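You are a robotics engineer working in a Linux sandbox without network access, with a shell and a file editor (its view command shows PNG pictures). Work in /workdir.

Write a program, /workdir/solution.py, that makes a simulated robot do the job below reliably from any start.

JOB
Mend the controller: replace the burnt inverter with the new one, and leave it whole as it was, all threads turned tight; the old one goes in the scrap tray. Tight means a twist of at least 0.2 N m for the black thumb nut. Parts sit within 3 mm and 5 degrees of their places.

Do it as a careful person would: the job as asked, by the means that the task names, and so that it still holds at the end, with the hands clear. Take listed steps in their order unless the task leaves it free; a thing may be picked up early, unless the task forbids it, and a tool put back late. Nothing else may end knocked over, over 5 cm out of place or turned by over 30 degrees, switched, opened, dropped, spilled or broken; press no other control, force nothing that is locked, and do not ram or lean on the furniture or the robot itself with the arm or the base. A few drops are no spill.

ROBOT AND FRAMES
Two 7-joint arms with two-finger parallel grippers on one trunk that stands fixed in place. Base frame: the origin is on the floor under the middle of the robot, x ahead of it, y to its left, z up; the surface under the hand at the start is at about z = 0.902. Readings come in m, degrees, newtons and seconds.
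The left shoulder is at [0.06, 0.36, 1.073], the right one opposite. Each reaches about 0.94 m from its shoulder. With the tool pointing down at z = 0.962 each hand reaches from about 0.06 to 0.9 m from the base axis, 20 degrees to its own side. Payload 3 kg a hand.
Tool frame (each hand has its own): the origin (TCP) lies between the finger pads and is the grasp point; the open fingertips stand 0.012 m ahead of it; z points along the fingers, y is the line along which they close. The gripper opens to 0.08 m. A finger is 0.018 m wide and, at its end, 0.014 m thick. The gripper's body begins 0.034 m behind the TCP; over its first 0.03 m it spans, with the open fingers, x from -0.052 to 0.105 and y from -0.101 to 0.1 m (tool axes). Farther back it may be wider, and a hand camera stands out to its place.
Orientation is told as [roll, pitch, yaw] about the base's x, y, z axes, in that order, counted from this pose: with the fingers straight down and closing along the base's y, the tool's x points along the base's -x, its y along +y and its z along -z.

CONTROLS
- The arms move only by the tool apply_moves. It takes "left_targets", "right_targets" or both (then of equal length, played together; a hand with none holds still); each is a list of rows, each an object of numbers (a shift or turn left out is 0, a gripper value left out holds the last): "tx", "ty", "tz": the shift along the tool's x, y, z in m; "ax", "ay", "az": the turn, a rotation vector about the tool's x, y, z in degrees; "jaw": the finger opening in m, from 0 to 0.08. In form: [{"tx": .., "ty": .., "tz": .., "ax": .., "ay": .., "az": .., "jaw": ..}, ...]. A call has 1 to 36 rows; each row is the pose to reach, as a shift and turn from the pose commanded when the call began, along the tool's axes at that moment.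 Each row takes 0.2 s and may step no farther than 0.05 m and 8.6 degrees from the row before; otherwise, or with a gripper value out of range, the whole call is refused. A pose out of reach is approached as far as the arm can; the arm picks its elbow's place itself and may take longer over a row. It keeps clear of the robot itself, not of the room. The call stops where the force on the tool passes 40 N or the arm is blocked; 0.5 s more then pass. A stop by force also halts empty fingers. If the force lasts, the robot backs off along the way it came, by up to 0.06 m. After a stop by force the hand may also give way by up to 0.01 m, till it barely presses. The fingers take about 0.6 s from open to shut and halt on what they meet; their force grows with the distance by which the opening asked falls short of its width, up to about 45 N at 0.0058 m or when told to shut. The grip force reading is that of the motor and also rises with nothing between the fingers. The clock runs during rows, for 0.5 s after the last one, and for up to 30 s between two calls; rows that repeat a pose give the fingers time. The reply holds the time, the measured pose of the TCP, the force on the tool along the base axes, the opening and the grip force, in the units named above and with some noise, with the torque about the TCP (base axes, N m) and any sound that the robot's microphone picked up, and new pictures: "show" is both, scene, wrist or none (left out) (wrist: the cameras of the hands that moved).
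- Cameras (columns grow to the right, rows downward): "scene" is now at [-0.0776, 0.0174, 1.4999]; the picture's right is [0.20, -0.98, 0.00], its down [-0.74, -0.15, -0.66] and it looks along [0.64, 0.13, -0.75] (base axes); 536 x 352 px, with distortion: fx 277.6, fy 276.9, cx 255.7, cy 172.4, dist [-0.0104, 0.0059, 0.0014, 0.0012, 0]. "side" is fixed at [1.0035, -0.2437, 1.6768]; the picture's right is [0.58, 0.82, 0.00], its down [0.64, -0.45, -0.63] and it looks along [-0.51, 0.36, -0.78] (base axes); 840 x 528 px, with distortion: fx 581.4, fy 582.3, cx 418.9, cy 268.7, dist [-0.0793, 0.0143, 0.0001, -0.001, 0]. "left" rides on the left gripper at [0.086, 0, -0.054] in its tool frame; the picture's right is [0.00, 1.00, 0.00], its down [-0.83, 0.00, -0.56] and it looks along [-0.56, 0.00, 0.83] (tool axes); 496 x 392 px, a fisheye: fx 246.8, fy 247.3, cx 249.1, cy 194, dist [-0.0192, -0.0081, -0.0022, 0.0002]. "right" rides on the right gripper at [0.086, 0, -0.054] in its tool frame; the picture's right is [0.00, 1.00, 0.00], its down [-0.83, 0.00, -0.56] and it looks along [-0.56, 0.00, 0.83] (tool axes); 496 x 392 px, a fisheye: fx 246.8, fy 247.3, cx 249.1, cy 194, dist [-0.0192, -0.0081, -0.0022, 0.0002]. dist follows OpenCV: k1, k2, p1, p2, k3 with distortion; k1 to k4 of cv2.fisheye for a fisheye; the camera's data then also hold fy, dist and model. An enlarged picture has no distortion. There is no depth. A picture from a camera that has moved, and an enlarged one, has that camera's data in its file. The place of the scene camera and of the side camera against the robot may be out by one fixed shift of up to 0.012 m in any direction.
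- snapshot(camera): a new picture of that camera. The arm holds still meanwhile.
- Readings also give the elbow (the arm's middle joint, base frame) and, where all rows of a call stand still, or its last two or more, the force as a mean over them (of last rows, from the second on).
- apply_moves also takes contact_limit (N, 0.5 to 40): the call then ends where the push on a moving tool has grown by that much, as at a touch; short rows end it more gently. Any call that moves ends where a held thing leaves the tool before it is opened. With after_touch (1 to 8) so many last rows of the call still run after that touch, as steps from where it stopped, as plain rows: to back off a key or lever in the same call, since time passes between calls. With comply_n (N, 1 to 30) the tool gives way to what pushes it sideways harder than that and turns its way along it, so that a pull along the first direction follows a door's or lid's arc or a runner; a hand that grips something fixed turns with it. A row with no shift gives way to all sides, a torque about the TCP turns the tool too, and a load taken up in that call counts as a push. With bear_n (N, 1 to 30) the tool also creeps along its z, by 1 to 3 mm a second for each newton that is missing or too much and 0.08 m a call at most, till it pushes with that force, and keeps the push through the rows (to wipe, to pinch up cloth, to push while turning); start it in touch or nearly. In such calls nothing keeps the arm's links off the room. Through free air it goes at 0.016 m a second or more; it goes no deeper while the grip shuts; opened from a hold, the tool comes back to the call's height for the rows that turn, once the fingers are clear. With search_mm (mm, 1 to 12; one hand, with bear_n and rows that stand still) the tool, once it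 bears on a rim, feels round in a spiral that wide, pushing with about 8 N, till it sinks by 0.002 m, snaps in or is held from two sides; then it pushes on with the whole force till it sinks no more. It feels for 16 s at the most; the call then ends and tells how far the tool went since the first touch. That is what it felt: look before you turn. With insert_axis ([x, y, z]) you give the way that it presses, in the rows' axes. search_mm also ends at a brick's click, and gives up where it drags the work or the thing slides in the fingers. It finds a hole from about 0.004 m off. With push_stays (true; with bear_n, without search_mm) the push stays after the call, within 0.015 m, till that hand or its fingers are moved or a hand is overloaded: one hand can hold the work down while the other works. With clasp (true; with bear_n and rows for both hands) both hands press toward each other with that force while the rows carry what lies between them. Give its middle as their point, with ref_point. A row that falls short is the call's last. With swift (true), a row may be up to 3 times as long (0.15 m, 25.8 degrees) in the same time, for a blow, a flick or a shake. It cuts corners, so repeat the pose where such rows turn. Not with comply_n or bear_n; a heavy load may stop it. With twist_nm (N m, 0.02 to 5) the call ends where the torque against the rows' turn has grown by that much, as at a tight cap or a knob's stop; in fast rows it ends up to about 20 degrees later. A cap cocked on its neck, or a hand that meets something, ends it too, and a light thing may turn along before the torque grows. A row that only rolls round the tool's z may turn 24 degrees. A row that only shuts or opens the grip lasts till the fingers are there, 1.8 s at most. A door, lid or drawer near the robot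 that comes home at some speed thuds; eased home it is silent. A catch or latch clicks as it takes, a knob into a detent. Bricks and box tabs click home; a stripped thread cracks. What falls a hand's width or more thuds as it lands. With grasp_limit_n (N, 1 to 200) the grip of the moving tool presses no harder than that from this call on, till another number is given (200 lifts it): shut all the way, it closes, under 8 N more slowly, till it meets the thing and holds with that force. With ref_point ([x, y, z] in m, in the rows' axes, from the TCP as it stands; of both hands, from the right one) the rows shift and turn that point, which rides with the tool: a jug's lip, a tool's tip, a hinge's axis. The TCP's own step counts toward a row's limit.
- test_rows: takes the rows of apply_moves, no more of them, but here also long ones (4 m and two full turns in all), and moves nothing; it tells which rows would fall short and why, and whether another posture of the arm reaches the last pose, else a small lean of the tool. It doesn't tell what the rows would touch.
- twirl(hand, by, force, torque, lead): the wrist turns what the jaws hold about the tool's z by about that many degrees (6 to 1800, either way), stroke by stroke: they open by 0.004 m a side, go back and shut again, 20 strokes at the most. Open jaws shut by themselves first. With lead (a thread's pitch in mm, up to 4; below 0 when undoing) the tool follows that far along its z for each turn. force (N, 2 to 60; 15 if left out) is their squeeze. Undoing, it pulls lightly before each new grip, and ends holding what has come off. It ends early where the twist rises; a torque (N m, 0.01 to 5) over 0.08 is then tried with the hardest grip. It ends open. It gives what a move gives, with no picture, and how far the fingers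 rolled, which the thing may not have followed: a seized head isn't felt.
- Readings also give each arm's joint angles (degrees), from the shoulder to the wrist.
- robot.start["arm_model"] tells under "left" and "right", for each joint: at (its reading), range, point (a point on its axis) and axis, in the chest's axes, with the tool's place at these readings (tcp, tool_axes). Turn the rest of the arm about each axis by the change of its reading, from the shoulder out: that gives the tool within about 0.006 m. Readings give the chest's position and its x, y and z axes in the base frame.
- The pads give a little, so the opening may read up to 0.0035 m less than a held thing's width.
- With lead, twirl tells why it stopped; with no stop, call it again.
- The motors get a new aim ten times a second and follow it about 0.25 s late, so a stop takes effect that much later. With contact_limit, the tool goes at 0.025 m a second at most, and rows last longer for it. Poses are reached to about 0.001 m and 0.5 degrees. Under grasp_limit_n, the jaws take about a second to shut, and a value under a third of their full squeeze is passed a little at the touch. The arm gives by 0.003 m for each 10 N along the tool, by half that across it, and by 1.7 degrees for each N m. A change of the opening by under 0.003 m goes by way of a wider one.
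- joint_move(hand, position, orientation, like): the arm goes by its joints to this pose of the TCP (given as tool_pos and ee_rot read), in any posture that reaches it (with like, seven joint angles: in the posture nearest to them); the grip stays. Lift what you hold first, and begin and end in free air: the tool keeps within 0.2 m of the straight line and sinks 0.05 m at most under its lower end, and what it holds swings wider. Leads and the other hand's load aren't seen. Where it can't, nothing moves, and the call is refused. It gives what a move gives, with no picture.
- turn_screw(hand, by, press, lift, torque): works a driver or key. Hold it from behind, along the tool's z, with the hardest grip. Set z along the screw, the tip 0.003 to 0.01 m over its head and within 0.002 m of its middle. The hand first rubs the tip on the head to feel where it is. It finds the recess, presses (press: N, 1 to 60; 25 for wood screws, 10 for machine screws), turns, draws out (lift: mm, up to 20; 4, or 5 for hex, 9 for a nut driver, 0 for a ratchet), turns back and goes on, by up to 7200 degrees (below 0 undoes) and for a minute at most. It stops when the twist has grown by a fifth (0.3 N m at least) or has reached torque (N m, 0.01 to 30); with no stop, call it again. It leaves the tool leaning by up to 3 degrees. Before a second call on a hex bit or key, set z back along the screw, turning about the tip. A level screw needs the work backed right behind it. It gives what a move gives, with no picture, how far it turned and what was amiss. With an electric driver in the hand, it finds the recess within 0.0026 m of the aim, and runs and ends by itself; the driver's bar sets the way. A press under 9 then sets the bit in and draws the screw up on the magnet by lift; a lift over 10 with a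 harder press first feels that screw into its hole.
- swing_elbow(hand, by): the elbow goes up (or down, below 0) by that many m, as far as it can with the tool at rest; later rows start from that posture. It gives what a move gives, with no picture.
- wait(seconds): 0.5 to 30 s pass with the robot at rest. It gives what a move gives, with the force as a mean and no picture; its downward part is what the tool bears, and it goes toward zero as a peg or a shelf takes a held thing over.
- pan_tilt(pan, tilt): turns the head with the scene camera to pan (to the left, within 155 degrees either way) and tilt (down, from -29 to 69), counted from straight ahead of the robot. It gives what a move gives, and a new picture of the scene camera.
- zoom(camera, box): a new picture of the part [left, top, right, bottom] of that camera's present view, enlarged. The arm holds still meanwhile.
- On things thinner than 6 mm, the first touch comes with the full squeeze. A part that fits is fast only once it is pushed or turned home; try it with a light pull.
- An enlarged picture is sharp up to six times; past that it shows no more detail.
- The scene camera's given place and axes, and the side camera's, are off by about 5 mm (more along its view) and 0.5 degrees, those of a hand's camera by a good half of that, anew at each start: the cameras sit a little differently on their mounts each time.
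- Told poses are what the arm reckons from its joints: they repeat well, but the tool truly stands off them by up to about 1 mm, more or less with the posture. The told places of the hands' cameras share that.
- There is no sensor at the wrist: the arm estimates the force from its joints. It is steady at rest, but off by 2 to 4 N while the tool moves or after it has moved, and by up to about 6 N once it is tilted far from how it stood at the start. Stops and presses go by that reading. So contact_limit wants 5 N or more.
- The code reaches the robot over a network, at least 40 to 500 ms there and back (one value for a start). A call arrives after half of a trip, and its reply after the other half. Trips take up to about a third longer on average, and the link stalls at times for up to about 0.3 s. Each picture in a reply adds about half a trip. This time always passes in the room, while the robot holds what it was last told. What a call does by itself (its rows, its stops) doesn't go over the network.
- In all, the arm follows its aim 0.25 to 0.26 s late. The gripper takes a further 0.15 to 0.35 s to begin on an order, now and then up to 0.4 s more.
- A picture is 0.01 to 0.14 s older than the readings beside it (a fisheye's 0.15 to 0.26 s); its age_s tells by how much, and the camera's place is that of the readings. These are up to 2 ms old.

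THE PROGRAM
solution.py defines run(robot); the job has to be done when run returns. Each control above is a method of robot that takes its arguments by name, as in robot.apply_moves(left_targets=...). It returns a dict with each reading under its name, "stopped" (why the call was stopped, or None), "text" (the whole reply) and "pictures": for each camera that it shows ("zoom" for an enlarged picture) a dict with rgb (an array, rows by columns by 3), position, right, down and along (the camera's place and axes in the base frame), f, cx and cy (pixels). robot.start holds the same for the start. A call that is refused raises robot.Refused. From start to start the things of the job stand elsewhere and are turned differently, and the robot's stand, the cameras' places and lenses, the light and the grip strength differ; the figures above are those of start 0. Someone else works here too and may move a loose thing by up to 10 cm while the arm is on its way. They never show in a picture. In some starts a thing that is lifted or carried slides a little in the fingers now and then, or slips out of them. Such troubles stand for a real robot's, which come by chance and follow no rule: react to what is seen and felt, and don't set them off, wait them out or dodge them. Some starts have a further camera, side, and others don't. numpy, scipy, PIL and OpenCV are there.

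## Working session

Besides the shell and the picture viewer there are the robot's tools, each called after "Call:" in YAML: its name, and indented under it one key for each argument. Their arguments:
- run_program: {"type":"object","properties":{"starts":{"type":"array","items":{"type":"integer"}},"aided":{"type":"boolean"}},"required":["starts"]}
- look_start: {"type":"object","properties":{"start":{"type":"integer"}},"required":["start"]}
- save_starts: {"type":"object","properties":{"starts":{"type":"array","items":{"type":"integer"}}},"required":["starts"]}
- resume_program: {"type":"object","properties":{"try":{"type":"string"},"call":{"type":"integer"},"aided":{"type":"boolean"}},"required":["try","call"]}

Start 0 reads:
time_s: 0.0
left_tool_pos: [0.5816, 0.2819, 1.207]
left_ee_rot: [0.0, 0.0, 0.1]
left_wrist_force: [0.0, 0.0, 0.0]
left_moment: [0.0, 0.0, 0.0]
left_width: 0.08
left_grasp_force: 0.1
left_joint angles: [4.0, -6.4, 4.3, 105.9, 0.5, 80.5, 8.2]
left_elbow: [0.1059, 0.351, 1.3961]
right_tool_pos: [0.6378, -0.2842, 1.2576]
right_ee_rot: [0.0, 0.1, 0.0]
right_wrist_force: [0.0, 0.0, 0.0]
right_moment: [0.0, 0.0, 0.0]
right_width: 0.08
right_grasp_force: 0.0
right_joint angles: [4.7, 5.4, 3.0, 84.3, -0.3, 90.4, 7.7]
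right_elbow: [0.171, -0.3469, 1.3798]
chest position: [-0.0002, 0.0, 1.0728]
chest axes: [[1.0, 0.0, 0.0], [0.0, 1.0, 0.0], [0.0, 0.0, 1.0]]
head pan, tilt: [11.4, 48.9]
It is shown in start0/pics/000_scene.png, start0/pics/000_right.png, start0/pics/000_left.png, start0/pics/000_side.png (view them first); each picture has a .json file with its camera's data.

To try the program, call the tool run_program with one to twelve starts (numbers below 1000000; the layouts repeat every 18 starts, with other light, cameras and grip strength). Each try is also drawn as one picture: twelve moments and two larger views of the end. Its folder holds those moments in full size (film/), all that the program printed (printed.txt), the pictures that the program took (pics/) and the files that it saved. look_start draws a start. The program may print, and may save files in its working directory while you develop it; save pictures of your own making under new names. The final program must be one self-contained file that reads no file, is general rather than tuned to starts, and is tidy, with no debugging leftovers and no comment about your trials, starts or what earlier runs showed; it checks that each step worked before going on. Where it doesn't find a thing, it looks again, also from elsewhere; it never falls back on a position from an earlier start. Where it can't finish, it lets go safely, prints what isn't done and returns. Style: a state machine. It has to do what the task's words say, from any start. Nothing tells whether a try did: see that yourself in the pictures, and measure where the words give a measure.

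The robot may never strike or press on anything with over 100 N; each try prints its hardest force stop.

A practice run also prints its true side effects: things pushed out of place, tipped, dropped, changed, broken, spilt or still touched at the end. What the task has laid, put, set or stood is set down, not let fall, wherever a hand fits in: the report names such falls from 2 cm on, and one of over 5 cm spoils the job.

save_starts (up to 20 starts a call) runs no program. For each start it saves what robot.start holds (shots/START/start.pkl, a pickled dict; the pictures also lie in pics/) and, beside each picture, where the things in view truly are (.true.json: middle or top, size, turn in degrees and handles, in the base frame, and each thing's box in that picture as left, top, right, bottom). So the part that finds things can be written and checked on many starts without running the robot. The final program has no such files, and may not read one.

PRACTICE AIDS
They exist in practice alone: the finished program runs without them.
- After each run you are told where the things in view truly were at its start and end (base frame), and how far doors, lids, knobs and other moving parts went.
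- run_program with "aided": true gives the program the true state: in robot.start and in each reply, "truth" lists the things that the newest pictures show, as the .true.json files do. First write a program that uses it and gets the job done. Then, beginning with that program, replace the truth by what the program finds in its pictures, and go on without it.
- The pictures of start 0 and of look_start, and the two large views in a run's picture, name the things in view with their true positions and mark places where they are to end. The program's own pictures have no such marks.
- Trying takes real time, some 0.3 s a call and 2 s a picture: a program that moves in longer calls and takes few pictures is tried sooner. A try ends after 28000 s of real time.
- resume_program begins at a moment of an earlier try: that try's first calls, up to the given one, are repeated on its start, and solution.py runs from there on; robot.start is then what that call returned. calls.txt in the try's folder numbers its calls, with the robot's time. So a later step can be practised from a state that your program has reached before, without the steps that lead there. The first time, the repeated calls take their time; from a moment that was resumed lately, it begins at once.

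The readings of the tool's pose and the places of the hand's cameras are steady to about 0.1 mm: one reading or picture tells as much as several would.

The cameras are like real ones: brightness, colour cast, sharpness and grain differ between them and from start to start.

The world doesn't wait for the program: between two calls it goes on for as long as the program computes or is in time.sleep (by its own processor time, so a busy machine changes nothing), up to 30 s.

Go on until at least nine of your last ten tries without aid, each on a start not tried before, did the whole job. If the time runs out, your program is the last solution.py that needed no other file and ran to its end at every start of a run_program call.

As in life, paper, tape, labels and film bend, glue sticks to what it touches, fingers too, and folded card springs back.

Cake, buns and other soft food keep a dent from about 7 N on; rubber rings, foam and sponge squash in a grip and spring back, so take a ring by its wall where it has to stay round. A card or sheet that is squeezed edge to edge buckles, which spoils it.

```bash
cd /workdir; ls -laR . | head -50; cat start0/pics/*.json
```

```text
.:
total 16
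drwxr-xr-x  4 agent agent 4096 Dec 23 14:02 .
drwxr-xr-x 22 root  root  4096 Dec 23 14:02 ..
drwxr-xr-x  2 agent agent 4096 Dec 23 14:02 pics
drwxr-xr-x  3 agent agent 4096 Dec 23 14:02 start0

./pics:
total 8
drwxr-xr-x 2 agent agent 4096 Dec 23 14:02 .
drwxr-xr-x 4 agent agent 4096 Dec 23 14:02 ..

./start0:
total 12
drwxr-xr-x 3 agent agent 4096 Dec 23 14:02 .
drwxr-xr-x 4 agent agent 4096 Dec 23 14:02 ..
drwxr-xr-x 2 agent agent 4096 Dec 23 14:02 pics

./start0/pics:
total 1516
drwxr-xr-x 2 agent agent   4096 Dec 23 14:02 .
drwxr-xr-x 3 agent agent   4096 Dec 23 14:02 ..
-rw-r--r-- 1 agent agent    274 Jan  1  1970 000_left.json
-rw-r--r-- 1 agent agent 267970 Jan  1  1970 000_left.png
-rw-r--r-- 1 agent agent    275 Jan  1  1970 000_right.json
-rw-r--r-- 1 agent agent 235751 Jan  1  1970 000_right.png
-rw-r--r-- 1 agent agent    276 Jan  1  1970 000_scene.json
-rw-r--r-- 1 agent agent 286387 Jan  1  1970 000_scene.png
-rw-r--r-- 1 agent agent    275 Jan  1  1970 000_side.json
-rw-r--r-- 1 agent agent 732906 Jan  1  1970 000_side.png
{"position": [0.4949, 0.2821, 1.2617], "right": [-0.0019, 1.0, -0.0004], "down": [0.8266, 0.0018, 0.5628], "along": [0.5628, 0.0007, -0.8267], "f": 246.8, "cx": 249.1, "cy": 194.0, "fy": 247.3, "dist": [-0.0192, -0.0081, -0.0022, 0.0002], "model": "fisheye", "age_s": 0.169}{"position": [0.5511, -0.2845, 1.3118], "right": [-0.0004, 1.0, -0.001], "down": [0.8272, 0.0008, 0.5618], "along": [0.5618, -0.0006, -0.8272], "f": 246.8, "cx": 249.1, "cy": 194.0, "fy": 247.3, "dist": [-0.0192, -0.0081, -0.0022, 0.0002], "model": "fisheye", "age_s": 0.199}{"position": [-0.0776, 0.0174, 1.4999], "right": [0.1968, -0.9804, 0.0], "down": [-0.7392, -0.1484, -0.6569], "along": [0.6441, 0.1293, -0.754], "f": 277.6, "cx": 255.7, "cy": 172.4, "fy": 276.9, "dist":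 [-0.0104, 0.0059, 0.0014, 0.0012, 0], "model": "radial", "age_s": 0.024}{"position": [1.0035, -0.2437, 1.6768], "right": [0.5793, 0.8151, 0.0], "down": [0.6356, -0.4517, -0.626], "along": [-0.5103, 0.3627, -0.7798], "f": 581.4, "cx": 418.9, "cy": 268.7, "fy": 582.3, "dist": [-0.0793, 0.0143, 0.0001, -0.001, 0], "model": "radial", "age_s": 0.066}
```

View /workdir/start0/pics/000_scene.png

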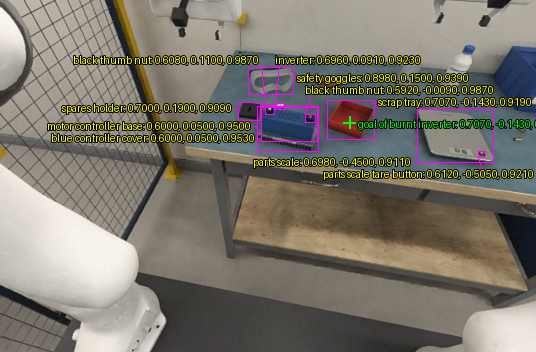

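View /workdir/start0/pics/000_right.png

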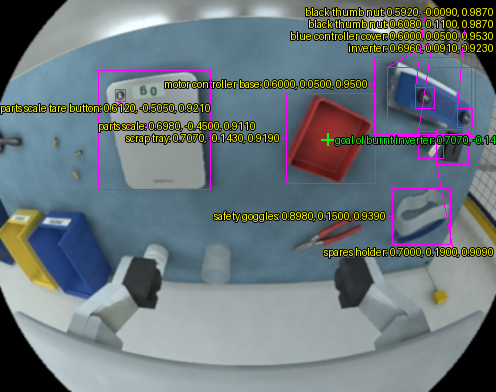

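View /workdir/start0/pics/000_left.png

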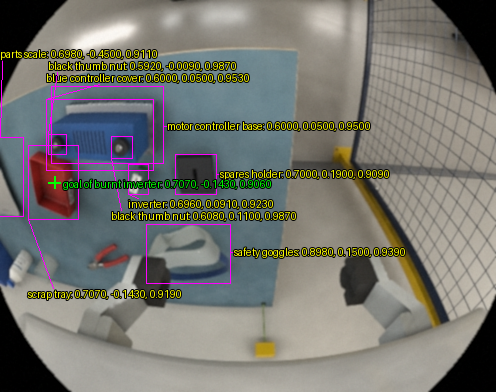

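View /workdir/start0/pics/000_side.png

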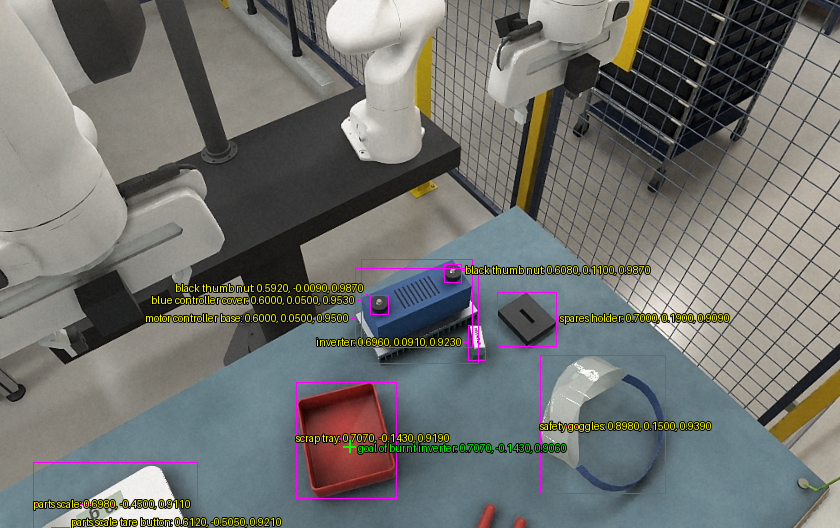

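Call:
save_starts:
  starts: [0,1,2,3,4,5,6,7,8,9,10,11,12,13,14,15,16,17]

```text
shots/0: start.pkl, pics/000_scene.true.json, pics/000_right.true.json, pics/000_left.true.json, pics/000_side.true.json
shots/1: start.pkl, pics/000_scene.true.json, pics/000_right.true.json, pics/000_left.true.json, pics/000_side.true.json
shots/2: start.pkl, pics/000_scene.true.json, pics/000_right.true.json, pics/000_left.true.json, pics/000_side.true.json
shots/3: start.pkl, pics/000_scene.true.json, pics/000_right.true.json, pics/000_left.true.json, pics/000_side.true.json
shots/4: start.pkl, pics/000_scene.true.json, pics/000_right.true.json, pics/000_left.true.json, pics/000_side.true.json
shots/5: start.pkl, pics/000_scene.true.json, pics/000_right.true.json, pics/000_left.true.json, pics/000_side.true.json
shots/6: start.pkl, pics/000_scene.true.json, pics/000_right.true.json, pics/000_left.true.json, pics/000_side.true.json
shots/7: start.pkl, pics/000_scene.true.json, pics/000_right.true.json, pics/000_left.true.json, pics/000_side.true.json
shots/8: start.pkl, pics/000_scene.true.json, pics/000_right.true.json, pics/000_left.true.json, pics/000_side.true.json
shots/9: start.pkl, pics/000_scene.true.json, pics/000_right.true.json, pics/000_left.true.json, pics/000_side.true.json
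shots/10: start.pkl, pics/000_scene.true.json, pics/000_right.true.json, pics/000_left.true.json, pics/000_side.true.json
shots/11: start.pkl, pics/000_scene.true.json, pics/000_right.true.json, pics/000_left.true.json, pics/000_side.true.json
shots/12: start.pkl, pics/000_scene.true.json, pics/000_right.true.json, pics/000_left.true.json, pics/000_side.true.json
shots/13: start.pkl, pics/000_scene.true.json, pics/000_right.true.json, pics/000_left.true.json, pics/000_side.true.json
shots/14: start.pkl, pics/000_scene.true.json, pics/000_right.true.json, pics/000_left.true.json, pics/000_side.true.json
shots/15: start.pkl, pics/000_scene.true.json, pics/000_right.true.json, pics/000_left.true.json, pics/000_side.true.json
shots/16: start.pkl, pics/000_scene.true.json, pics/000_right.true.json, pics/000_left.true.json, pics/000_side.true.json
shots/17: start.pkl, pics/000_scene.true.json, pics/000_right.true.json, pics/000_left.true.json, pics/000_side.true.json
```

```bash
cd /workdir; ls shots/0 shots/0/pics; cat shots/0/pics/000_side.true.json; echo; nproc; free -g; python -c "
import pickle
d=pickle.load(open('shots/0/start.pkl','rb'))
for k,v in d.items():
    if k=='pictures':
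        for c,p in v.items(): print(c,{a:(b.shape if hasattr(b,'shape') and a=='rgb' else b) for a,b in p.items()})
    else: print(k,repr(v))
"; python -V; pip list 2>/dev/null
```

```text
shots/0:
pics
start.pkl

shots/0/pics:
000_left.json
000_left.png
000_left.true.json
000_right.json
000_right.png
000_right.true.json
000_scene.json
000_scene.png
000_scene.true.json
000_side.json
000_side.png
000_side.true.json
{"time_s": 0.0, "things": [{"name": "motor controller base", "centre": [0.6, 0.05, 0.95], "size": [0.17, 0.084, 0.096], "yaw": -98.0, "tilt": 0, "foot_top_z": [0.902, 0.998], "box": [355, 268, 478, 363]}, {"name": "inverter", "centre": [0.696, 0.091, 0.923], "size": [0.016, 0.038, 0.042], "yaw": -119.0, "tilt": 0, "foot_top_z": [0.902, 0.944], "box": [468, 325, 485, 360]}, {"name": "blue controller cover", "centre": [0.6, 0.05, 0.953], "size": [0.154, 0.058, 0.054], "yaw": -98.0, "tilt": 0, "foot_top_z": [0.926, 0.98], "box": [361, 259, 472, 347]}, {"name": "black thumb nut", "centre": [0.608, 0.11, 0.987], "size": [0.026, 0.026, 0.014], "yaw": -98.0, "tilt": 0, "foot_top_z": [0.98, 0.994], "box": [444, 264, 461, 282]}, {"name": "black thumb nut", "centre": [0.592, -0.009, 0.987], "size": [0.026, 0.026, 0.014], "yaw": -98.0, "tilt": 0, "foot_top_z": [0.98, 0.994], "box": [370, 295, 388, 314]}, {"name": "scrap", "top": [0.707, -0.143, 0.906], "size": [0.124, 0.104], "yaw": 160.0}, {"name": "spares holder", "centre": [0.7, 0.19, 0.909], "size": [0.06, 0.07, 0.014], "yaw": -90.0, "tilt": 0, "foot_top_z": [0.902, 0.916], "box": [497, 292, 556, 346]}, {"name": "scrap tray", "centre": [0.707, -0.143, 0.919], "size": [0.13, 0.11, 0.035], "yaw": 160.0, "tilt": 0, "foot_top_z": [0.902, 0.937], "box": [296, 382, 396, 498]}, {"name": "parts scale", "centre": [0.698, -0.45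, 0.911], "size": [0.17, 0.22, 0.018], "yaw": -90.0, "tilt": 0, "foot_top_z": [0.902, 0.92], "box": [33, 462, 197, 546]}, {"name": "parts scale tare button", "centre": [0.612, -0.505, 0.921], "handles": [[0.612, -0.505, 0.923]], "moves": "slides", "axis": [0.0, 0.0, -1.0], "now": -0.0, "shut_open": [0.0, 0.002], "box": [51, 527, 67, 542]}, {"name": "safety goggles", "centre": [0.898, 0.15, 0.939], "size": [0.164, 0.159, 0.076], "yaw": -70.0, "tilt": 1, "foot_top_z": [0.901, 0.978], "box": [540, 355, 665, 493]}]}
2
               total        used        free      shared  buff/cache   available
Mem:               3           0           3           0           0           3
Swap:              0           0           0
stopped None
text 'time_s: 0.0\nleft_tool_pos: [0.5816, 0.2819, 1.207]\nleft_ee_rot: [0.0, 0.0, 0.1]\nleft_wrist_force: [0.0, 0.0, 0.0]\nleft_moment: [0.0, 0.0, 0.0]\nleft_width: 0.08\nleft_grasp_force: 0.1\nleft_joint angles: [4.0, -6.4, 4.3, 105.9, 0.5, 80.5, 8.2]\nleft_elbow: [0.1059, 0.351, 1.3961]\nright_tool_pos: [0.6378, -0.2842, 1.2576]\nright_ee_rot: [0.0, 0.1, 0.0]\nright_wrist_force: [0.0, 0.0, 0.0]\nright_moment: [0.0, 0.0, 0.0]\nright_width: 0.08\nright_grasp_force: 0.0\nright_joint angles: [4.7, 5.4, 3.0, 84.3, -0.3, 90.4, 7.7]\nright_elbow: [0.171, -0.3469, 1.3798]\nchest position: [-0.0002, 0.0, 1.0728]\nchest axes: [[1.0, 0.0, 0.0], [0.0, 1.0, 0.0], [0.0, 0.0, 1.0]]\nhead pan, tilt: [11.4, 48.9]'
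time_s 0.0
left_tool_pos [0.5816, 0.2819, 1.207]
left_ee_rot [0.0, 0.0, 0.1]
left_wrist_force [0.0, 0.0, 0.0]
left_moment [0.0, 0.0, 0.0]
left_width 0.08
left_grasp_force 0.1
left_joint angles [4.0, -6.4, 4.3, 105.9, 0.5, 80.5, 8.2]
left_elbow [0.1059, 0.351, 1.3961]
right_tool_pos [0.6378, -0.2842, 1.2576]
right_ee_rot [0.0, 0.1, 0.0]
right_wrist_force [0.0, 0.0, 0.0]
right_moment [0.0, 0.0, 0.0]
right_width 0.08
right_grasp_force 0.0
right_joint angles [4.7, 5.4, 3.0, 84.3, -0.3, 90.4, 7.7]
right_elbow [0.171, -0.3469, 1.3798]
chest position [-0.0002, 0.0, 1.0728]
chest axes [[1.0, 0.0, 0.0], [0.0, 1.0, 0.0], [0.0, 0.0, 1.0]]
head pan, tilt [11.4, 48.9]
scene {'position': array([-0.0776,  0.0174,  1.4999]), 'right': array([ 0.1968, -0.9804,  0.    ]), 'down': array([-0.7392, -0.1484, -0.6569]), 'along': array([ 0.6441,  0.1293, -0.754 ]), 'f': 277.6, 'cx': 255.7, 'cy': 172.4, 'fy': 276.9, 'dist': array([-0.0104,  0.0059,  0.0014,  0.0012,  0.    ]), 'model': 'radial', 'age_s': 0.024, 'rgb': (352, 536, 3)}
right {'position': array([ 0.5511, -0.2845,  1.3118]), 'right': array([-4.e-04,  1.e+00, -1.e-03]), 'down': array([8.272e-01, 8.000e-04, 5.618e-01]), 'along': array([ 5.618e-01, -6.000e-04, -8.272e-01]), 'f': 246.8, 'cx': 249.1, 'cy': 194.0, 'fy': 247.3, 'dist': array([-0.0192, -0.0081, -0.0022,  0.0002]), 'model': 'fisheye', 'age_s': 0.199, 'rgb': (392, 496, 3)}
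left {'position': array([0.4949, 0.2821, 1.2617]), 'right': array([-1.9e-03,  1.0e+00, -4.0e-04]), 'down': array([0.8266, 0.0018, 0.5628]), 'along': array([ 5.628e-01,  7.000e-04, -8.267e-01]), 'f': 246.8, 'cx': 249.1, 'cy': 194.0, 'fy': 247.3, 'dist': array([-0.0192, -0.0081, -0.0022,  0.0002]), 'model': 'fisheye', 'age_s': 0.169, 'rgb': (392, 496, 3)}
side {'position': array([ 1.0035, -0.2437,  1.6768]), 'right': array([0.5793, 0.8151, 0.    ]), 'down': array([ 0.6356, -0.4517, -0.626 ]), 'along': array([-0.5103,  0.3627, -0.7798]), 'f': 581.4, 'cx': 418.9, 'cy': 268.7, 'fy': 582.3, 'dist': array([-0.0793,  0.0143,  0.0001, -0.001 ,  0.    ]), 'model': 'radial', 'age_s': 0.066, 'rgb': (528, 840, 3)}
arm_model {'left': {'at': [3.96, -6.36, 4.3, 105.89, 0.46, 80.45, 8.22], 'range': [[-164.0, 164.0], [-99.0, 99.0], [-164.0, 164.0], [6.0, 174.0], [-164.0, 164.0], [-33.0, 179.0], [-209.0, 119.0]], 'point': [[0.06, 0.36, 0.0], [0.06, 0.36, 0.0], [0.0251, 0.3624, 0.3141], [0.1062, 0.3506, 0.3232], [0.4945, 0.2943, 0.3408], [0.4945, 0.2943, 0.3408], [0.5816, 0.2818, 0.2338]], 'axis': [[0.0, 0.0, -1.0], [0.0691, 0.9976, 0.0], [0.1105, -0.0077, -0.9938], [0.1432, 0.9897, 0.0083], [-0.9762, 0.1399, 0.1658], [0.1419, 0.9899, 0.0003], [-0.0001, -0.0003, 1.0]], 'slides': [False, False, False, False, False, False, False], 'tcp': [0.5817, 0.2818, 0.1338], 'tool_axes': [[-1.0, -0.0012, -0.0001], [-0.0012, 1.0, 0.0003], [0.0001, 0.0003, -1.0]]}, 'right': {'at': [4.66, 5.35, 3.0, 84.31, -0.27, 90.42, 7.67], 'range': [[-164.0, 164.0], [-99.0, 99.0], [-164.0, 164.0], [6.0, 174.0], [-164.0, 164.0], [-33.0, 179.0], [-209.0, 119.0]], 'point': [[0.06, -0.36, 0.0], [0.06, -0.36, 0.0], [0.0894, -0.3576, 0.3146], [0.1708, -0.3466, 0.3069], [0.5509, -0.296, 0.3917], [0.5509, -0.296, 0.3917], [0.638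, -0.2843, 0.2846]], 'axis': [[0.0, 0.0, 1.0], [-0.0813, 0.9967, 0.0], [0.093, 0.0076, 0.9956], [-0.1331, 0.9911, 0.0049], [0.9911, 0.1331, 0.006], [-0.1331, 0.9911, 0.0001], [-0.0013, -0.0001, -1.0]], 'slides': [False, False, False, False, False, False, False], 'tcp': [0.6379, -0.2843, 0.1846], 'tool_axes': [[-1.0, 0.0004, 0.0013], [0.0004, 1.0, -0.0001], [-0.0013, -0.0001, -1.0]]}}
Python 3.13.15
```

```bash
cd /workdir; cat > summ.py <<'E'
import pickle,json,glob,sys
for s in range(18):
    d=pickle.load(open(f'shots/{s}/start.pkl','rb'))
    th={}
    for f in glob.glob(f'shots/{s}/pics/*.true.json'):
        for t in json.load(open(f))['things']:
            th[(t['name'],tuple(t.get('centre',t.get('top'))))]=t
    print('---',s,d['left_tool_pos'],d['right_tool_pos'],d['left_ee_rot'],d['right_ee_rot'],d['head pan, tilt'],d['chest position'],list(d['pictures']))
    for k,t in sorted(th.items()):
        print('   ',k,t.get('size'),t.get('yaw'),t.get('tilt'),t.get('foot_top_z'))
E
python summ.py; python -c "
import numpy,scipy,cv2,PIL;print(numpy.__version__,scipy.__version__,cv2.__version__,PIL.__version__)
import matplotlib"
```

```text
--- 0 [0.5816, 0.2819, 1.207] [0.6378, -0.2842, 1.2576] [0.0, 0.0, 0.1] [0.0, 0.1, 0.0] [11.4, 48.9] [-0.0002, 0.0, 1.0728] ['scene', 'right', 'left', 'side']
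    ('black thumb nut', (0.592, -0.009, 0.987)) [0.026, 0.026, 0.014] -98.0 0 [0.98, 0.994]
    ('black thumb nut', (0.608, 0.11, 0.987)) [0.026, 0.026, 0.014] -98.0 0 [0.98, 0.994]
    ('blue controller cover', (0.6, 0.05, 0.953)) [0.154, 0.058, 0.054] -98.0 0 [0.926, 0.98]
    ('inverter', (0.696, 0.091, 0.923)) [0.016, 0.038, 0.042] -119.0 0 [0.902, 0.944]
    ('motor controller base', (0.6, 0.05, 0.95)) [0.17, 0.084, 0.096] -98.0 0 [0.902, 0.998]
    ('parts scale', (0.698, -0.45, 0.911)) [0.17, 0.22, 0.018] -90.0 0 [0.902, 0.92]
    ('parts scale tare button', (0.612, -0.505, 0.921)) None None None None
    ('safety goggles', (0.898, 0.15, 0.939)) [0.164, 0.159, 0.076] -70.0 1 [0.901, 0.978]
    ('scrap', (0.707, -0.143, 0.906)) [0.124, 0.104] 160.0 None None
    ('scrap tray', (0.707, -0.143, 0.919)) [0.13, 0.11, 0.035] 160.0 0 [0.902, 0.937]
    ('spares holder', (0.7, 0.19, 0.909)) [0.06, 0.07, 0.014] -90.0 0 [0.902, 0.916]
--- 1 [0.5018, 0.1932, 1.1614] [0.6084, -0.2884, 1.1502] [0.0, 0.0, 0.0] [0.0, 0.0, -0.1] [-7.0, 38.5] [0.0002, -0.0001, 1.0732] ['scene', 'right', 'left', 'side']
    ('black thumb nut', (0.638, -0.048, 0.987)) [0.026, 0.026, 0.014] -125.0 0 [0.98, 0.994]
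    ('black thumb nut', (0.706, 0.05, 0.987)) [0.026, 0.026, 0.014] -125.0 0 [0.98, 0.994]
    ('blue controller cover', (0.672, 0.001, 0.953)) [0.154, 0.058, 0.054] -125.0 0 [0.926, 0.98]
    ('inverter', (0.74, 0.14, 0.923)) [0.016, 0.038, 0.042] -100.0 0 [0.902, 0.944]
    ('left rework bench drawer', (0.696, -0.071, 0.778)) None None None None
    ('motor controller base', (0.672, 0.001, 0.95)) [0.17, 0.084, 0.096] -125.0 0 [0.902, 0.998]
    ('parts scale', (0.698, -0.45, 0.911)) [0.17, 0.22, 0.018] -90.0 0 [0.902, 0.92]
    ('parts scale tare button', (0.612, -0.505, 0.921)) None None None None
    ('pliers', (0.942, -0.105, 0.91)) [0.173, 0.04, 0.016] -60.0 1 [0.9, 0.919]
    ('safety goggles', (0.898, 0.15, 0.939)) [0.164, 0.159, 0.076] -70.0 1 [0.901, 0.978]
    ('scrap', (0.71, -0.215, 0.906)) [0.124, 0.104] -90.0 None None
    ('scrap tray', (0.71, -0.215, 0.919)) [0.13, 0.11, 0.035] -90.0 0 [0.902, 0.937]
    ('spares holder', (0.7, 0.19, 0.909)) [0.06, 0.07, 0.014] -90.0 0 [0.902, 0.916]
--- 2 [0.5822, 0.2147, 1.1942] [0.4465, -0.2647, 1.1538] [0.1, 0.1, 0.2] [0.0, 0.0, 0.0] [-1.6, 38.0] [0.0002, -0.0, 1.0733] ['scene', 'right', 'left', 'side']
    ('black thumb nut', (0.631, 0.062, 0.987)) [0.026, 0.026, 0.014] -79.0 0 [0.98, 0.994]
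    ('black thumb nut', (0.654, -0.056, 0.987)) [0.026, 0.026, 0.014] -79.0 0 [0.98, 0.994]
    ('blue controller cover', (0.643, 0.003, 0.953)) [0.154, 0.058, 0.054] -79.0 0 [0.926, 0.98]
    ('inverter', (0.822, -0.002, 0.923)) [0.016, 0.038, 0.042] -25.0 0 [0.902, 0.944]
    ('motor controller base', (0.643, 0.003, 0.95)) [0.17, 0.084, 0.096] -79.0 0 [0.902, 0.998]
    ('parts scale', (0.698, -0.45, 0.911)) [0.17, 0.22, 0.018] -90.0 0 [0.902, 0.92]
    ('parts scale tare button', (0.612, -0.505, 0.921)) None None None None
    ('safety goggles', (0.898, 0.15, 0.939)) [0.164, 0.159, 0.076] -70.0 1 [0.901, 0.978]
    ('scrap', (0.71, -0.215, 0.906)) [0.124, 0.104] -90.0 None None
    ('scrap tray', (0.71, -0.215, 0.919)) [0.13, 0.11, 0.035] -90.0 0 [0.902, 0.937]
    ('spares holder', (0.7, 0.19, 0.909)) [0.06, 0.07, 0.014] -90.0 0 [0.902, 0.916]
--- 3 [0.5406, 0.2065, 1.2281] [0.5993, -0.2663, 1.1621] [0.0, 0.0, 0.0] [0.0, 0.0, 0.0] [-1.2, 39.3] [-0.0001, 0.0001, 1.0729] ['scene', 'right', 'left', 'side']
    ('black thumb nut', (0.643, 0.08, 0.987)) [0.026, 0.026, 0.014] -88.0 0 [0.98, 0.994]
    ('black thumb nut', (0.648, -0.039, 0.987)) [0.026, 0.026, 0.014] -88.0 0 [0.98, 0.994]
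    ('blue controller cover', (0.645, 0.021, 0.953)) [0.154, 0.058, 0.054] -88.0 0 [0.926, 0.98]
    ('inverter', (0.748, 0.122, 0.923)) [0.016, 0.038, 0.042] 38.0 0 [0.902, 0.944]
    ('left rework bench drawer', (0.696, -0.071, 0.778)) None None None None
    ('motor controller base', (0.645, 0.021, 0.95)) [0.17, 0.084, 0.096] -88.0 0 [0.902, 0.998]
    ('parts scale', (0.698, -0.45, 0.911)) [0.17, 0.22, 0.018] -90.0 0 [0.902, 0.92]
    ('parts scale tare button', (0.612, -0.505, 0.921)) None None None None
    ('pliers', (0.942, -0.105, 0.91)) [0.173, 0.04, 0.016] -60.0 1 [0.9, 0.919]
    ('safety goggles', (0.898, 0.15, 0.939)) [0.164, 0.159, 0.076] -70.0 1 [0.901, 0.978]
    ('scrap', (0.71, -0.215, 0.906)) [0.124, 0.104] -90.0 None None
    ('scrap tray', (0.71, -0.215, 0.919)) [0.13, 0.11, 0.035] -90.0 0 [0.902, 0.937]
    ('spares holder', (0.7, 0.19, 0.909)) [0.06, 0.07, 0.014] -90.0 0 [0.902, 0.916]
--- 4 [0.626, 0.2421, 1.2044] [0.4753, -0.2583, 1.2235] [0.0, 0.0, 0.0] [0.0, 0.1, 0.0] [-5.6, 39.6] [0.0001, 0.0001, 1.0729] ['scene', 'right', 'left', 'side']
    ('black thumb nut', (0.715, -0.071, 0.987)) [0.026, 0.026, 0.014] -94.0 0 [0.98, 0.994]
    ('black thumb nut', (0.723, 0.048, 0.987)) [0.026, 0.026, 0.014] -94.0 0 [0.98, 0.994]
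    ('blue controller cover', (0.719, -0.012, 0.953)) [0.154, 0.058, 0.054] -94.0 0 [0.926, 0.98]
    ('inverter', (0.593, 0.173, 0.923)) [0.016, 0.038, 0.042] -21.0 0 [0.902, 0.944]
    ('motor controller base', (0.719, -0.012, 0.95)) [0.17, 0.084, 0.096] -94.0 0 [0.902, 0.998]
    ('parts scale', (0.698, -0.45, 0.911)) [0.17, 0.22, 0.018] -90.0 0 [0.902, 0.92]
    ('parts scale tare button', (0.612, -0.505, 0.921)) None None None None
    ('safety goggles', (0.898, 0.15, 0.939)) [0.164, 0.159, 0.076] -70.0 1 [0.901, 0.978]
    ('scrap', (0.71, -0.215, 0.906)) [0.124, 0.104] -90.0 None None
    ('scrap tray', (0.71, -0.215, 0.919)) [0.13, 0.11, 0.035] -90.0 0 [0.902, 0.937]
    ('spares holder', (0.7, 0.19, 0.909)) [0.06, 0.07, 0.014] -90.0 0 [0.902, 0.916]
--- 5 [0.4967, 0.3387, 1.1784] [0.4669, -0.1328, 1.2356] [0.0, 0.0, 0.0] [0.1, 0.0, 0.0] [4.1, 39.1] [0.0, -0.0, 1.0731] ['scene', 'right', 'left', 'side']
    ('black thumb nut', (0.583, 0.146, 0.987)) [0.026, 0.026, 0.014] -37.0 0 [0.98, 0.994]
    ('black thumb nut', (0.678, 0.073, 0.987)) [0.026, 0.026, 0.014] -37.0 0 [0.98, 0.994]
    ('blue controller cover', (0.631, 0.109, 0.953)) [0.154, 0.058, 0.054] -37.0 0 [0.926, 0.98]
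    ('inverter', (0.731, 0.315, 0.923)) [0.016, 0.038, 0.042] 115.0 0 [0.902, 0.944]
    ('motor controller base', (0.631, 0.109, 0.95)) [0.17, 0.084, 0.096] -37.0 0 [0.902, 0.998]
    ('scrap', (0.653, -0.068, 0.906)) [0.124, 0.104] 8.0 None None
    ('scrap tray', (0.653, -0.068, 0.919)) [0.13, 0.11, 0.035] 8.0 0 [0.902, 0.937]
    ('spares holder', (0.7, 0.24, 0.909)) [0.06, 0.07, 0.014] -90.0 0 [0.902, 0.916]
--- 6 [0.5629, 0.2108, 1.2133] [0.6553, -0.2359, 1.1833] [0.0, 0.0, 0.0] [0.0, 0.0, 0.0] [-1.0, 37.6] [-0.0002, -0.0001, 1.073] ['scene', 'right', 'left', 'side']
    ('black thumb nut', (0.689, -0.013, 0.987)) [0.026, 0.026, 0.014] -92.0 0 [0.98, 0.994]
    ('black thumb nut', (0.694, 0.107, 0.987)) [0.026, 0.026, 0.014] -92.0 0 [0.98, 0.994]
    ('blue controller cover', (0.692, 0.047, 0.953)) [0.154, 0.058, 0.054] -92.0 0 [0.926, 0.98]
    ('bottle cap', (1.008, -0.47, 1.045)) [0.032, 0.032, 0.016] -90.0 0 [1.037, 1.053]
    ('inverter', (0.781, -0.02, 0.923)) [0.016, 0.038, 0.042] -23.0 0 [0.902, 0.944]
    ('motor controller base', (0.692, 0.047, 0.95)) [0.17, 0.084, 0.096] -92.0 0 [0.902, 0.998]
    ('parts scale', (0.698, -0.4, 0.911)) [0.17, 0.22, 0.018] -90.0 0 [0.902, 0.92]
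    ('parts scale tare button', (0.612, -0.455, 0.921)) None None None None
    ('plastic beaker', (0.998, -0.31, 0.942)) [0.064, 0.062, 0.08] 0.0 0 [0.902, 0.982]
    ('pliers', (0.942, -0.055, 0.91)) [0.173, 0.04, 0.016] -60.0 1 [0.9, 0.919]
    ('safety goggles', (0.898, 0.2, 0.939)) [0.164, 0.159, 0.076] -70.0 1 [0.901, 0.978]
    ('scrap', (0.71, -0.165, 0.906)) [0.124, 0.104] -90.0 None None
    ('scrap tray', (0.71, -0.165, 0.919)) [0.13, 0.11, 0.035] -90.0 0 [0.902, 0.937]
    ('spares holder', (0.7, 0.24, 0.909)) [0.06, 0.07, 0.014] -90.0 0 [0.902, 0.916]
--- 7 [0.5818, 0.1855, 1.1795] [0.6095, -0.2767, 1.2168] [0.0, 0.0, -0.1] [0.0, -0.1, 0.1] [0.2, 36.3] [-0.0002, -0.0, 1.0729] ['scene', 'right', 'left', 'side']
    ('black thumb nut', (0.753, -0.053, 0.987)) [0.026, 0.026, 0.014] -93.0 0 [0.98, 0.994]
    ('black thumb nut', (0.759, 0.067, 0.987)) [0.026, 0.026, 0.014] -93.0 0 [0.98, 0.994]
    ('blue controller cover', (0.756, 0.007, 0.953)) [0.154, 0.058, 0.054] -93.0 0 [0.926, 0.98]
    ('inverter', (0.811, 0.153, 0.923)) [0.016, 0.038, 0.042] -34.0 0 [0.902, 0.944]
    ('motor controller base', (0.756, 0.007, 0.95)) [0.17, 0.084, 0.096] -93.0 0 [0.902, 0.998]
    ('parts scale', (0.748, -0.5, 0.911)) [0.17, 0.22, 0.018] -90.0 0 [0.902, 0.92]
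    ('parts scale tare button', (0.662, -0.555, 0.921)) None None None None
    ('safety goggles', (0.948, 0.1, 0.939)) [0.164, 0.159, 0.076] -70.0 1 [0.901, 0.978]
    ('scrap', (0.8, -0.193, 0.906)) [0.124, 0.104] 8.0 None None
    ('scrap tray', (0.8, -0.193, 0.919)) [0.13, 0.11, 0.035] 8.0 0 [0.902, 0.937]
    ('spares holder', (0.75, 0.14, 0.909)) [0.06, 0.07, 0.014] -90.0 0 [0.902, 0.916]
--- 8 [0.5184, 0.2533, 1.1877] [0.6139, -0.2008, 1.2231] [0.0, 0.0, -0.2] [0.0, 0.0, 0.0] [-3.4, 41.7] [-0.0002, 0.0001, 1.0729] ['scene', 'right', 'left', 'side']
    ('black thumb nut', (0.625, 0.097, 0.987)) [0.026, 0.026, 0.014] -53.0 0 [0.98, 0.994]
    ('black thumb nut', (0.697, 0.001, 0.987)) [0.026, 0.026, 0.014] -53.0 0 [0.98, 0.994]
    ('blue controller cover', (0.661, 0.049, 0.953)) [0.154, 0.058, 0.054] -53.0 0 [0.926, 0.98]
    ('inverter', (0.544, 0.193, 0.923)) [0.016, 0.038, 0.042] -148.0 0 [0.902, 0.944]
    ('motor controller base', (0.661, 0.049, 0.95)) [0.17, 0.084, 0.096] -53.0 0 [0.902, 0.998]
    ('parts scale', (0.698, -0.45, 0.911)) [0.17, 0.22, 0.018] -90.0 0 [0.902, 0.92]
    ('parts scale tare button', (0.612, -0.505, 0.921)) None None None None
    ('safety goggles', (0.898, 0.15, 0.939)) [0.164, 0.159, 0.076] -70.0 1 [0.901, 0.978]
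    ('scrap', (0.685, -0.146, 0.906)) [0.124, 0.104] 172.0 None None
    ('scrap tray', (0.685, -0.146, 0.919)) [0.13, 0.11, 0.035] 172.0 0 [0.902, 0.937]
    ('spares holder', (0.7, 0.19, 0.909)) [0.06, 0.07, 0.014] -90.0 0 [0.902, 0.916]
--- 9 [0.5255, 0.0848, 1.1874] [0.4564, -0.2883, 1.1768] [0.0, 0.0, 0.0] [0.0, 0.1, -0.1] [-15.5, 37.6] [0.0001, 0.0, 1.073] ['scene', 'right', 'left', 'side']
    ('black thumb nut', (0.74, -0.174, 0.987)) [0.026, 0.026, 0.014] -91.0 0 [0.98, 0.994]
    ('black thumb nut', (0.742, -0.054, 0.987)) [0.026, 0.026, 0.014] -91.0 0 [0.98, 0.994]
    ('blue controller cover', (0.741, -0.114, 0.953)) [0.154, 0.058, 0.054] -91.0 0 [0.926, 0.98]
    ('inverter', (0.659, -0.048, 0.923)) [0.016, 0.038, 0.042] -19.0 0 [0.902, 0.944]
    ('motor controller base', (0.741, -0.114, 0.95)) [0.17, 0.084, 0.096] -91.0 0 [0.902, 0.998]
    ('scrap', (0.76, -0.315, 0.906)) [0.124, 0.104] -90.0 None None
    ('scrap tray', (0.76, -0.315, 0.919)) [0.13, 0.11, 0.035] -90.0 0 [0.902, 0.937]
    ('spares holder', (0.75, 0.09, 0.909)) [0.06, 0.07, 0.014] -90.0 0 [0.902, 0.916]
--- 10 [0.5273, 0.208, 1.2256] [0.5414, -0.2212, 1.2302] [-0.2, 0.1, 0.3] [0.0, 0.0, 0.0] [-0.2, 39.1] [0.0, 0.0, 1.0731] ['scene', 'right', 'left', 'side']
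    ('black thumb nut', (0.608, 0.013, 0.987)) [0.026, 0.026, 0.014] -103.0 0 [0.98, 0.994]
    ('black thumb nut', (0.636, 0.129, 0.987)) [0.026, 0.026, 0.014] -103.0 0 [0.98, 0.994]
    ('blue controller cover', (0.622, 0.071, 0.953)) [0.154, 0.058, 0.054] -103.0 0 [0.926, 0.98]
    ('inverter', (0.798, 0.09, 0.923)) [0.016, 0.038, 0.042] 148.0 0 [0.902, 0.944]
    ('motor controller base', (0.622, 0.071, 0.95)) [0.17, 0.084, 0.096] -103.0 0 [0.902, 0.998]
    ('parts scale', (0.698, -0.35, 0.911)) [0.17, 0.22, 0.018] -90.0 0 [0.902, 0.92]
    ('parts scale tare button', (0.612, -0.405, 0.921)) None None None None
    ('safety goggles', (0.898, 0.25, 0.939)) [0.164, 0.159, 0.076] -70.0 1 [0.901, 0.978]
    ('scrap', (0.71, -0.115, 0.906)) [0.124, 0.104] -90.0 None None
    ('scrap tray', (0.71, -0.115, 0.919)) [0.13, 0.11, 0.035] -90.0 0 [0.902, 0.937]
    ('spares holder', (0.7, 0.29, 0.909)) [0.06, 0.07, 0.014] -90.0 0 [0.902, 0.916]
--- 11 [0.5491, 0.2671, 1.1691] [0.6295, -0.2095, 1.2199] [0.0, 0.0, 0.0] [0.0, 0.0, 0.0] [-0.3, 38.9] [-0.0, 0.0001, 1.073] ['scene', 'right', 'left', 'side']
    ('black thumb nut', (0.638, 0.054, 0.987)) [0.026, 0.026, 0.014] -65.0 0 [0.98, 0.994]
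    ('black thumb nut', (0.689, -0.055, 0.987)) [0.026, 0.026, 0.014] -65.0 0 [0.98, 0.994]
    ('blue controller cover', (0.663, -0.001, 0.953)) [0.154, 0.058, 0.054] -65.0 0 [0.926, 0.98]
    ('inverter', (0.618, 0.145, 0.923)) [0.016, 0.038, 0.042] -121.0 0 [0.902, 0.944]
    ('motor controller base', (0.663, -0.001, 0.95)) [0.17, 0.084, 0.096] -65.0 0 [0.902, 0.998]
    ('parts scale', (0.698, -0.45, 0.911)) [0.17, 0.22, 0.018] -90.0 0 [0.902, 0.92]
    ('parts scale tare button', (0.612, -0.505, 0.921)) None None None None
    ('pliers', (0.942, -0.105, 0.91)) [0.173, 0.04, 0.016] -60.0 1 [0.9, 0.919]
    ('safety goggles', (0.898, 0.15, 0.939)) [0.164, 0.159, 0.076] -70.0 1 [0.901, 0.978]
    ('scrap', (0.71, -0.215, 0.906)) [0.124, 0.104] -90.0 None None
    ('scrap tray', (0.71, -0.215, 0.919)) [0.13, 0.11, 0.035] -90.0 0 [0.902, 0.937]
    ('spares holder', (0.7, 0.19, 0.909)) [0.06, 0.07, 0.014] -90.0 0 [0.902, 0.916]
--- 12 [0.5811, 0.2559, 1.1868] [0.5679, -0.2973, 1.2565] [0.0, -0.1, -0.2] [0.0, -0.1, 0.0] [2.8, 39.4] [0.0003, -0.0, 1.0731] ['scene', 'right', 'left', 'side']
    ('black thumb nut', (0.663, -0.019, 0.987)) [0.026, 0.026, 0.014] -91.0 0 [0.98, 0.994]
    ('black thumb nut', (0.665, 0.101, 0.987)) [0.026, 0.026, 0.014] -91.0 0 [0.98, 0.994]
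    ('blue controller cover', (0.664, 0.041, 0.953)) [0.154, 0.058, 0.054] -91.0 0 [0.926, 0.98]
    ('inverter', (0.83, -0.005, 0.923)) [0.016, 0.038, 0.042] -65.0 0 [0.902, 0.944]
    ('motor controller base', (0.664, 0.041, 0.95)) [0.17, 0.084, 0.096] -91.0 0 [0.902, 0.998]
    ('parts scale', (0.698, -0.45, 0.911)) [0.17, 0.22, 0.018] -90.0 0 [0.902, 0.92]
    ('parts scale tare button', (0.612, -0.505, 0.921)) None None None None
    ('safety goggles', (0.898, 0.15, 0.939)) [0.164, 0.159, 0.076] -70.0 1 [0.901, 0.978]
    ('scrap', (0.715, -0.134, 0.906)) [0.124, 0.104] 0.0 None None
    ('scrap tray', (0.715, -0.134, 0.919)) [0.13, 0.11, 0.035] 0.0 0 [0.902, 0.937]
    ('spares holder', (0.7, 0.19, 0.909)) [0.06, 0.07, 0.014] -90.0 0 [0.902, 0.916]
--- 13 [0.5061, 0.3371, 1.242] [0.5934, -0.2481, 1.1954] [-0.1, 0.1, 0.1] [0.0, 0.0, 0.0] [0.4, 37.0] [0.0, 0.0001, 1.0729] ['scene', 'right', 'left', 'side']
    ('black thumb nut', (0.703, 0.113, 0.987)) [0.026, 0.026, 0.014] -56.0 0 [0.98, 0.994]
    ('black thumb nut', (0.77, 0.014, 0.987)) [0.026, 0.026, 0.014] -56.0 0 [0.98, 0.994]
    ('blue controller cover', (0.737, 0.063, 0.953)) [0.154, 0.058, 0.054] -56.0 0 [0.926, 0.98]
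    ('inverter', (0.801, 0.325, 0.923)) [0.016, 0.038, 0.042] -18.0 0 [0.902, 0.944]
    ('motor controller base', (0.737, 0.063, 0.95)) [0.17, 0.084, 0.096] -56.0 0 [0.902, 0.998]
    ('parts scale', (0.798, -0.4, 0.911)) [0.17, 0.22, 0.018] -90.0 0 [0.902, 0.92]
    ('parts scale tare button', (0.712, -0.455, 0.921)) None None None None
    ('scrap', (0.81, -0.165, 0.906)) [0.124, 0.104] -90.0 None None
    ('scrap tray', (0.81, -0.165, 0.919)) [0.13, 0.11, 0.035] -90.0 0 [0.902, 0.937]
--- 14 [0.5143, 0.2941, 1.2366] [0.6093, -0.1552, 1.2269] [0.0, 0.0, 0.0] [0.0, 0.0, 0.0] [3.9, 35.7] [0.0, 0.0001, 1.0729] ['scene', 'right', 'left', 'side']
    ('black thumb nut', (0.726, 0.043, 0.987)) [0.026, 0.026, 0.014] -103.0 0 [0.98, 0.994]
    ('black thumb nut', (0.753, 0.16, 0.987)) [0.026, 0.026, 0.014] -103.0 0 [0.98, 0.994]
    ('blue controller cover', (0.739, 0.101, 0.953)) [0.154, 0.058, 0.054] -103.0 0 [0.926, 0.98]
    ('inverter', (0.759, 0.342, 0.923)) [0.016, 0.038, 0.042] -130.0 0 [0.902, 0.944]
    ('motor controller base', (0.739, 0.101, 0.95)) [0.17, 0.084, 0.096] -103.0 0 [0.902, 0.998]
    ('parts scale', (0.748, -0.4, 0.911)) [0.17, 0.22, 0.018] -90.0 0 [0.902, 0.92]
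    ('parts scale tare button', (0.662, -0.455, 0.921)) None None None None
    ('scrap', (0.76, -0.165, 0.906)) [0.124, 0.104] -90.0 None None
    ('scrap tray', (0.76, -0.165, 0.919)) [0.13, 0.11, 0.035] -90.0 0 [0.902, 0.937]
    ('spares holder', (0.75, 0.24, 0.909)) [0.06, 0.07, 0.014] -90.0 0 [0.902, 0.916]
--- 15 [0.4603, 0.2639, 1.2175] [0.5676, -0.199, 1.251] [0.0, 0.0, 0.0] [0.0, 0.0, 0.0] [0.9, 39.0] [0.0001, -0.0001, 1.0732] ['scene', 'right', 'left', 'side']
    ('black thumb nut', (0.612, 0.108, 0.987)) [0.026, 0.026, 0.014] -54.0 0 [0.98, 0.994]
    ('black thumb nut', (0.683, 0.011, 0.987)) [0.026, 0.026, 0.014] -54.0 0 [0.98, 0.994]
    ('blue controller cover', (0.648, 0.06, 0.953)) [0.154, 0.058, 0.054] -54.0 0 [0.926, 0.98]
    ('inverter', (0.795, 0.019, 0.923)) [0.016, 0.038, 0.042] 20.0 0 [0.902, 0.944]
    ('motor controller base', (0.648, 0.06, 0.95)) [0.17, 0.084, 0.096] -54.0 0 [0.902, 0.998]
    ('parts scale', (0.698, -0.35, 0.911)) [0.17, 0.22, 0.018] -90.0 0 [0.902, 0.92]
    ('parts scale tare button', (0.612, -0.405, 0.921)) None None None None
    ('scrap', (0.71, -0.115, 0.906)) [0.124, 0.104] -90.0 None None
    ('scrap tray', (0.71, -0.115, 0.919)) [0.13, 0.11, 0.035] -90.0 0 [0.902, 0.937]
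    ('spares holder', (0.7, 0.29, 0.909)) [0.06, 0.07, 0.014] -90.0 0 [0.902, 0.916]
--- 16 [0.6112, 0.296, 1.177] [0.4772, -0.0887, 1.2287] [0.0, 0.0, 0.0] [0.0, 0.0, 0.0] [2.4, 37.7] [-0.0001, 0.0001, 1.073] ['scene', 'right', 'left', 'side']
    ('black thumb nut', (0.631, 0.079, 0.987)) [0.026, 0.026, 0.014] -109.0 0 [0.98, 0.994]
    ('black thumb nut', (0.67, 0.192, 0.987)) [0.026, 0.026, 0.014] -109.0 0 [0.98, 0.994]
    ('blue controller cover', (0.651, 0.136, 0.953)) [0.154, 0.058, 0.054] -109.0 0 [0.926, 0.98]
    ('inverter', (0.841, 0.101, 0.923)) [0.016, 0.038, 0.042] 118.0 0 [0.902, 0.944]
    ('motor controller base', (0.651, 0.136, 0.95)) [0.17, 0.084, 0.096] -109.0 0 [0.902, 0.998]
    ('safety goggles', (0.898, 0.25, 0.939)) [0.164, 0.159, 0.076] -70.0 1 [0.901, 0.978]
    ('scrap', (0.71, -0.115, 0.906)) [0.124, 0.104] -90.0 None None
    ('scrap tray', (0.71, -0.115, 0.919)) [0.13, 0.11, 0.035] -90.0 0 [0.902, 0.937]
    ('spares holder', (0.7, 0.29, 0.909)) [0.06, 0.07, 0.014] -90.0 0 [0.902, 0.916]
--- 17 [0.5721, 0.24, 1.1599] [0.6043, -0.2534, 1.1542] [0.0, 0.0, -0.1] [0.0, 0.0, 0.0] [0.5, 38.4] [0.0001, -0.0001, 1.0731] ['scene', 'right', 'left', 'side']
    ('black thumb nut', (0.612, 0.053, 0.987)) [0.026, 0.026, 0.014] -49.0 0 [0.98, 0.994]
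    ('black thumb nut', (0.691, -0.037, 0.987)) [0.026, 0.026, 0.014] -49.0 0 [0.98, 0.994]
    ('blue controller cover', (0.652, 0.008, 0.953)) [0.154, 0.058, 0.054] -49.0 0 [0.926, 0.98]
    ('inverter', (0.632, 0.197, 0.91)) [0.016, 0.038, 0.042] -46.0 90 [0.902, 0.918]
    ('left rework bench drawer', (0.696, -0.071, 0.778)) None None None None
    ('motor controller base', (0.652, 0.008, 0.95)) [0.17, 0.084, 0.096] -49.0 0 [0.902, 0.998]
    ('parts scale', (0.698, -0.45, 0.911)) [0.17, 0.22, 0.018] -90.0 0 [0.902, 0.92]
    ('parts scale tare button', (0.612, -0.505, 0.921)) None None None None
    ('pliers', (0.942, -0.105, 0.91)) [0.173, 0.04, 0.016] -60.0 1 [0.9, 0.919]
    ('safety goggles', (0.898, 0.15, 0.939)) [0.164, 0.159, 0.076] -70.0 1 [0.901, 0.978]
    ('scrap', (0.71, -0.215, 0.906)) [0.124, 0.104] -90.0 None None
    ('scrap tray', (0.71, -0.215, 0.919)) [0.13, 0.11, 0.035] -90.0 0 [0.902, 0.937]
    ('spares holder', (0.7, 0.19, 0.909)) [0.06, 0.07, 0.014] -90.0 0 [0.902, 0.916]
2.3.5 1.16.1 4.12.0 12.3.0Traceback (most recent call last):
  File "<string>", line 3, in <module>
    import matplotlib
ModuleNotFoundError: No module named 'matplotlib'
```

```bash
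cd /workdir; mkdir -p v; python -c "
from PIL import Image
for cam,(w,h),n in (('scene',(536,352),3),('side',(560,352),3)):
  for part in range(2):
    M=Image.new('RGB',(w*3,h*3))
    for i in range(9):
        s=part*9+i
        M.paste(Image.open(f'shots/{s}/pics/000_{cam}.png').resize((w,h)),(w*(i%3),h*(i//3)))
    M.save(f'v/m_{cam}{part}.png')
"
```

```text
(no output)
```

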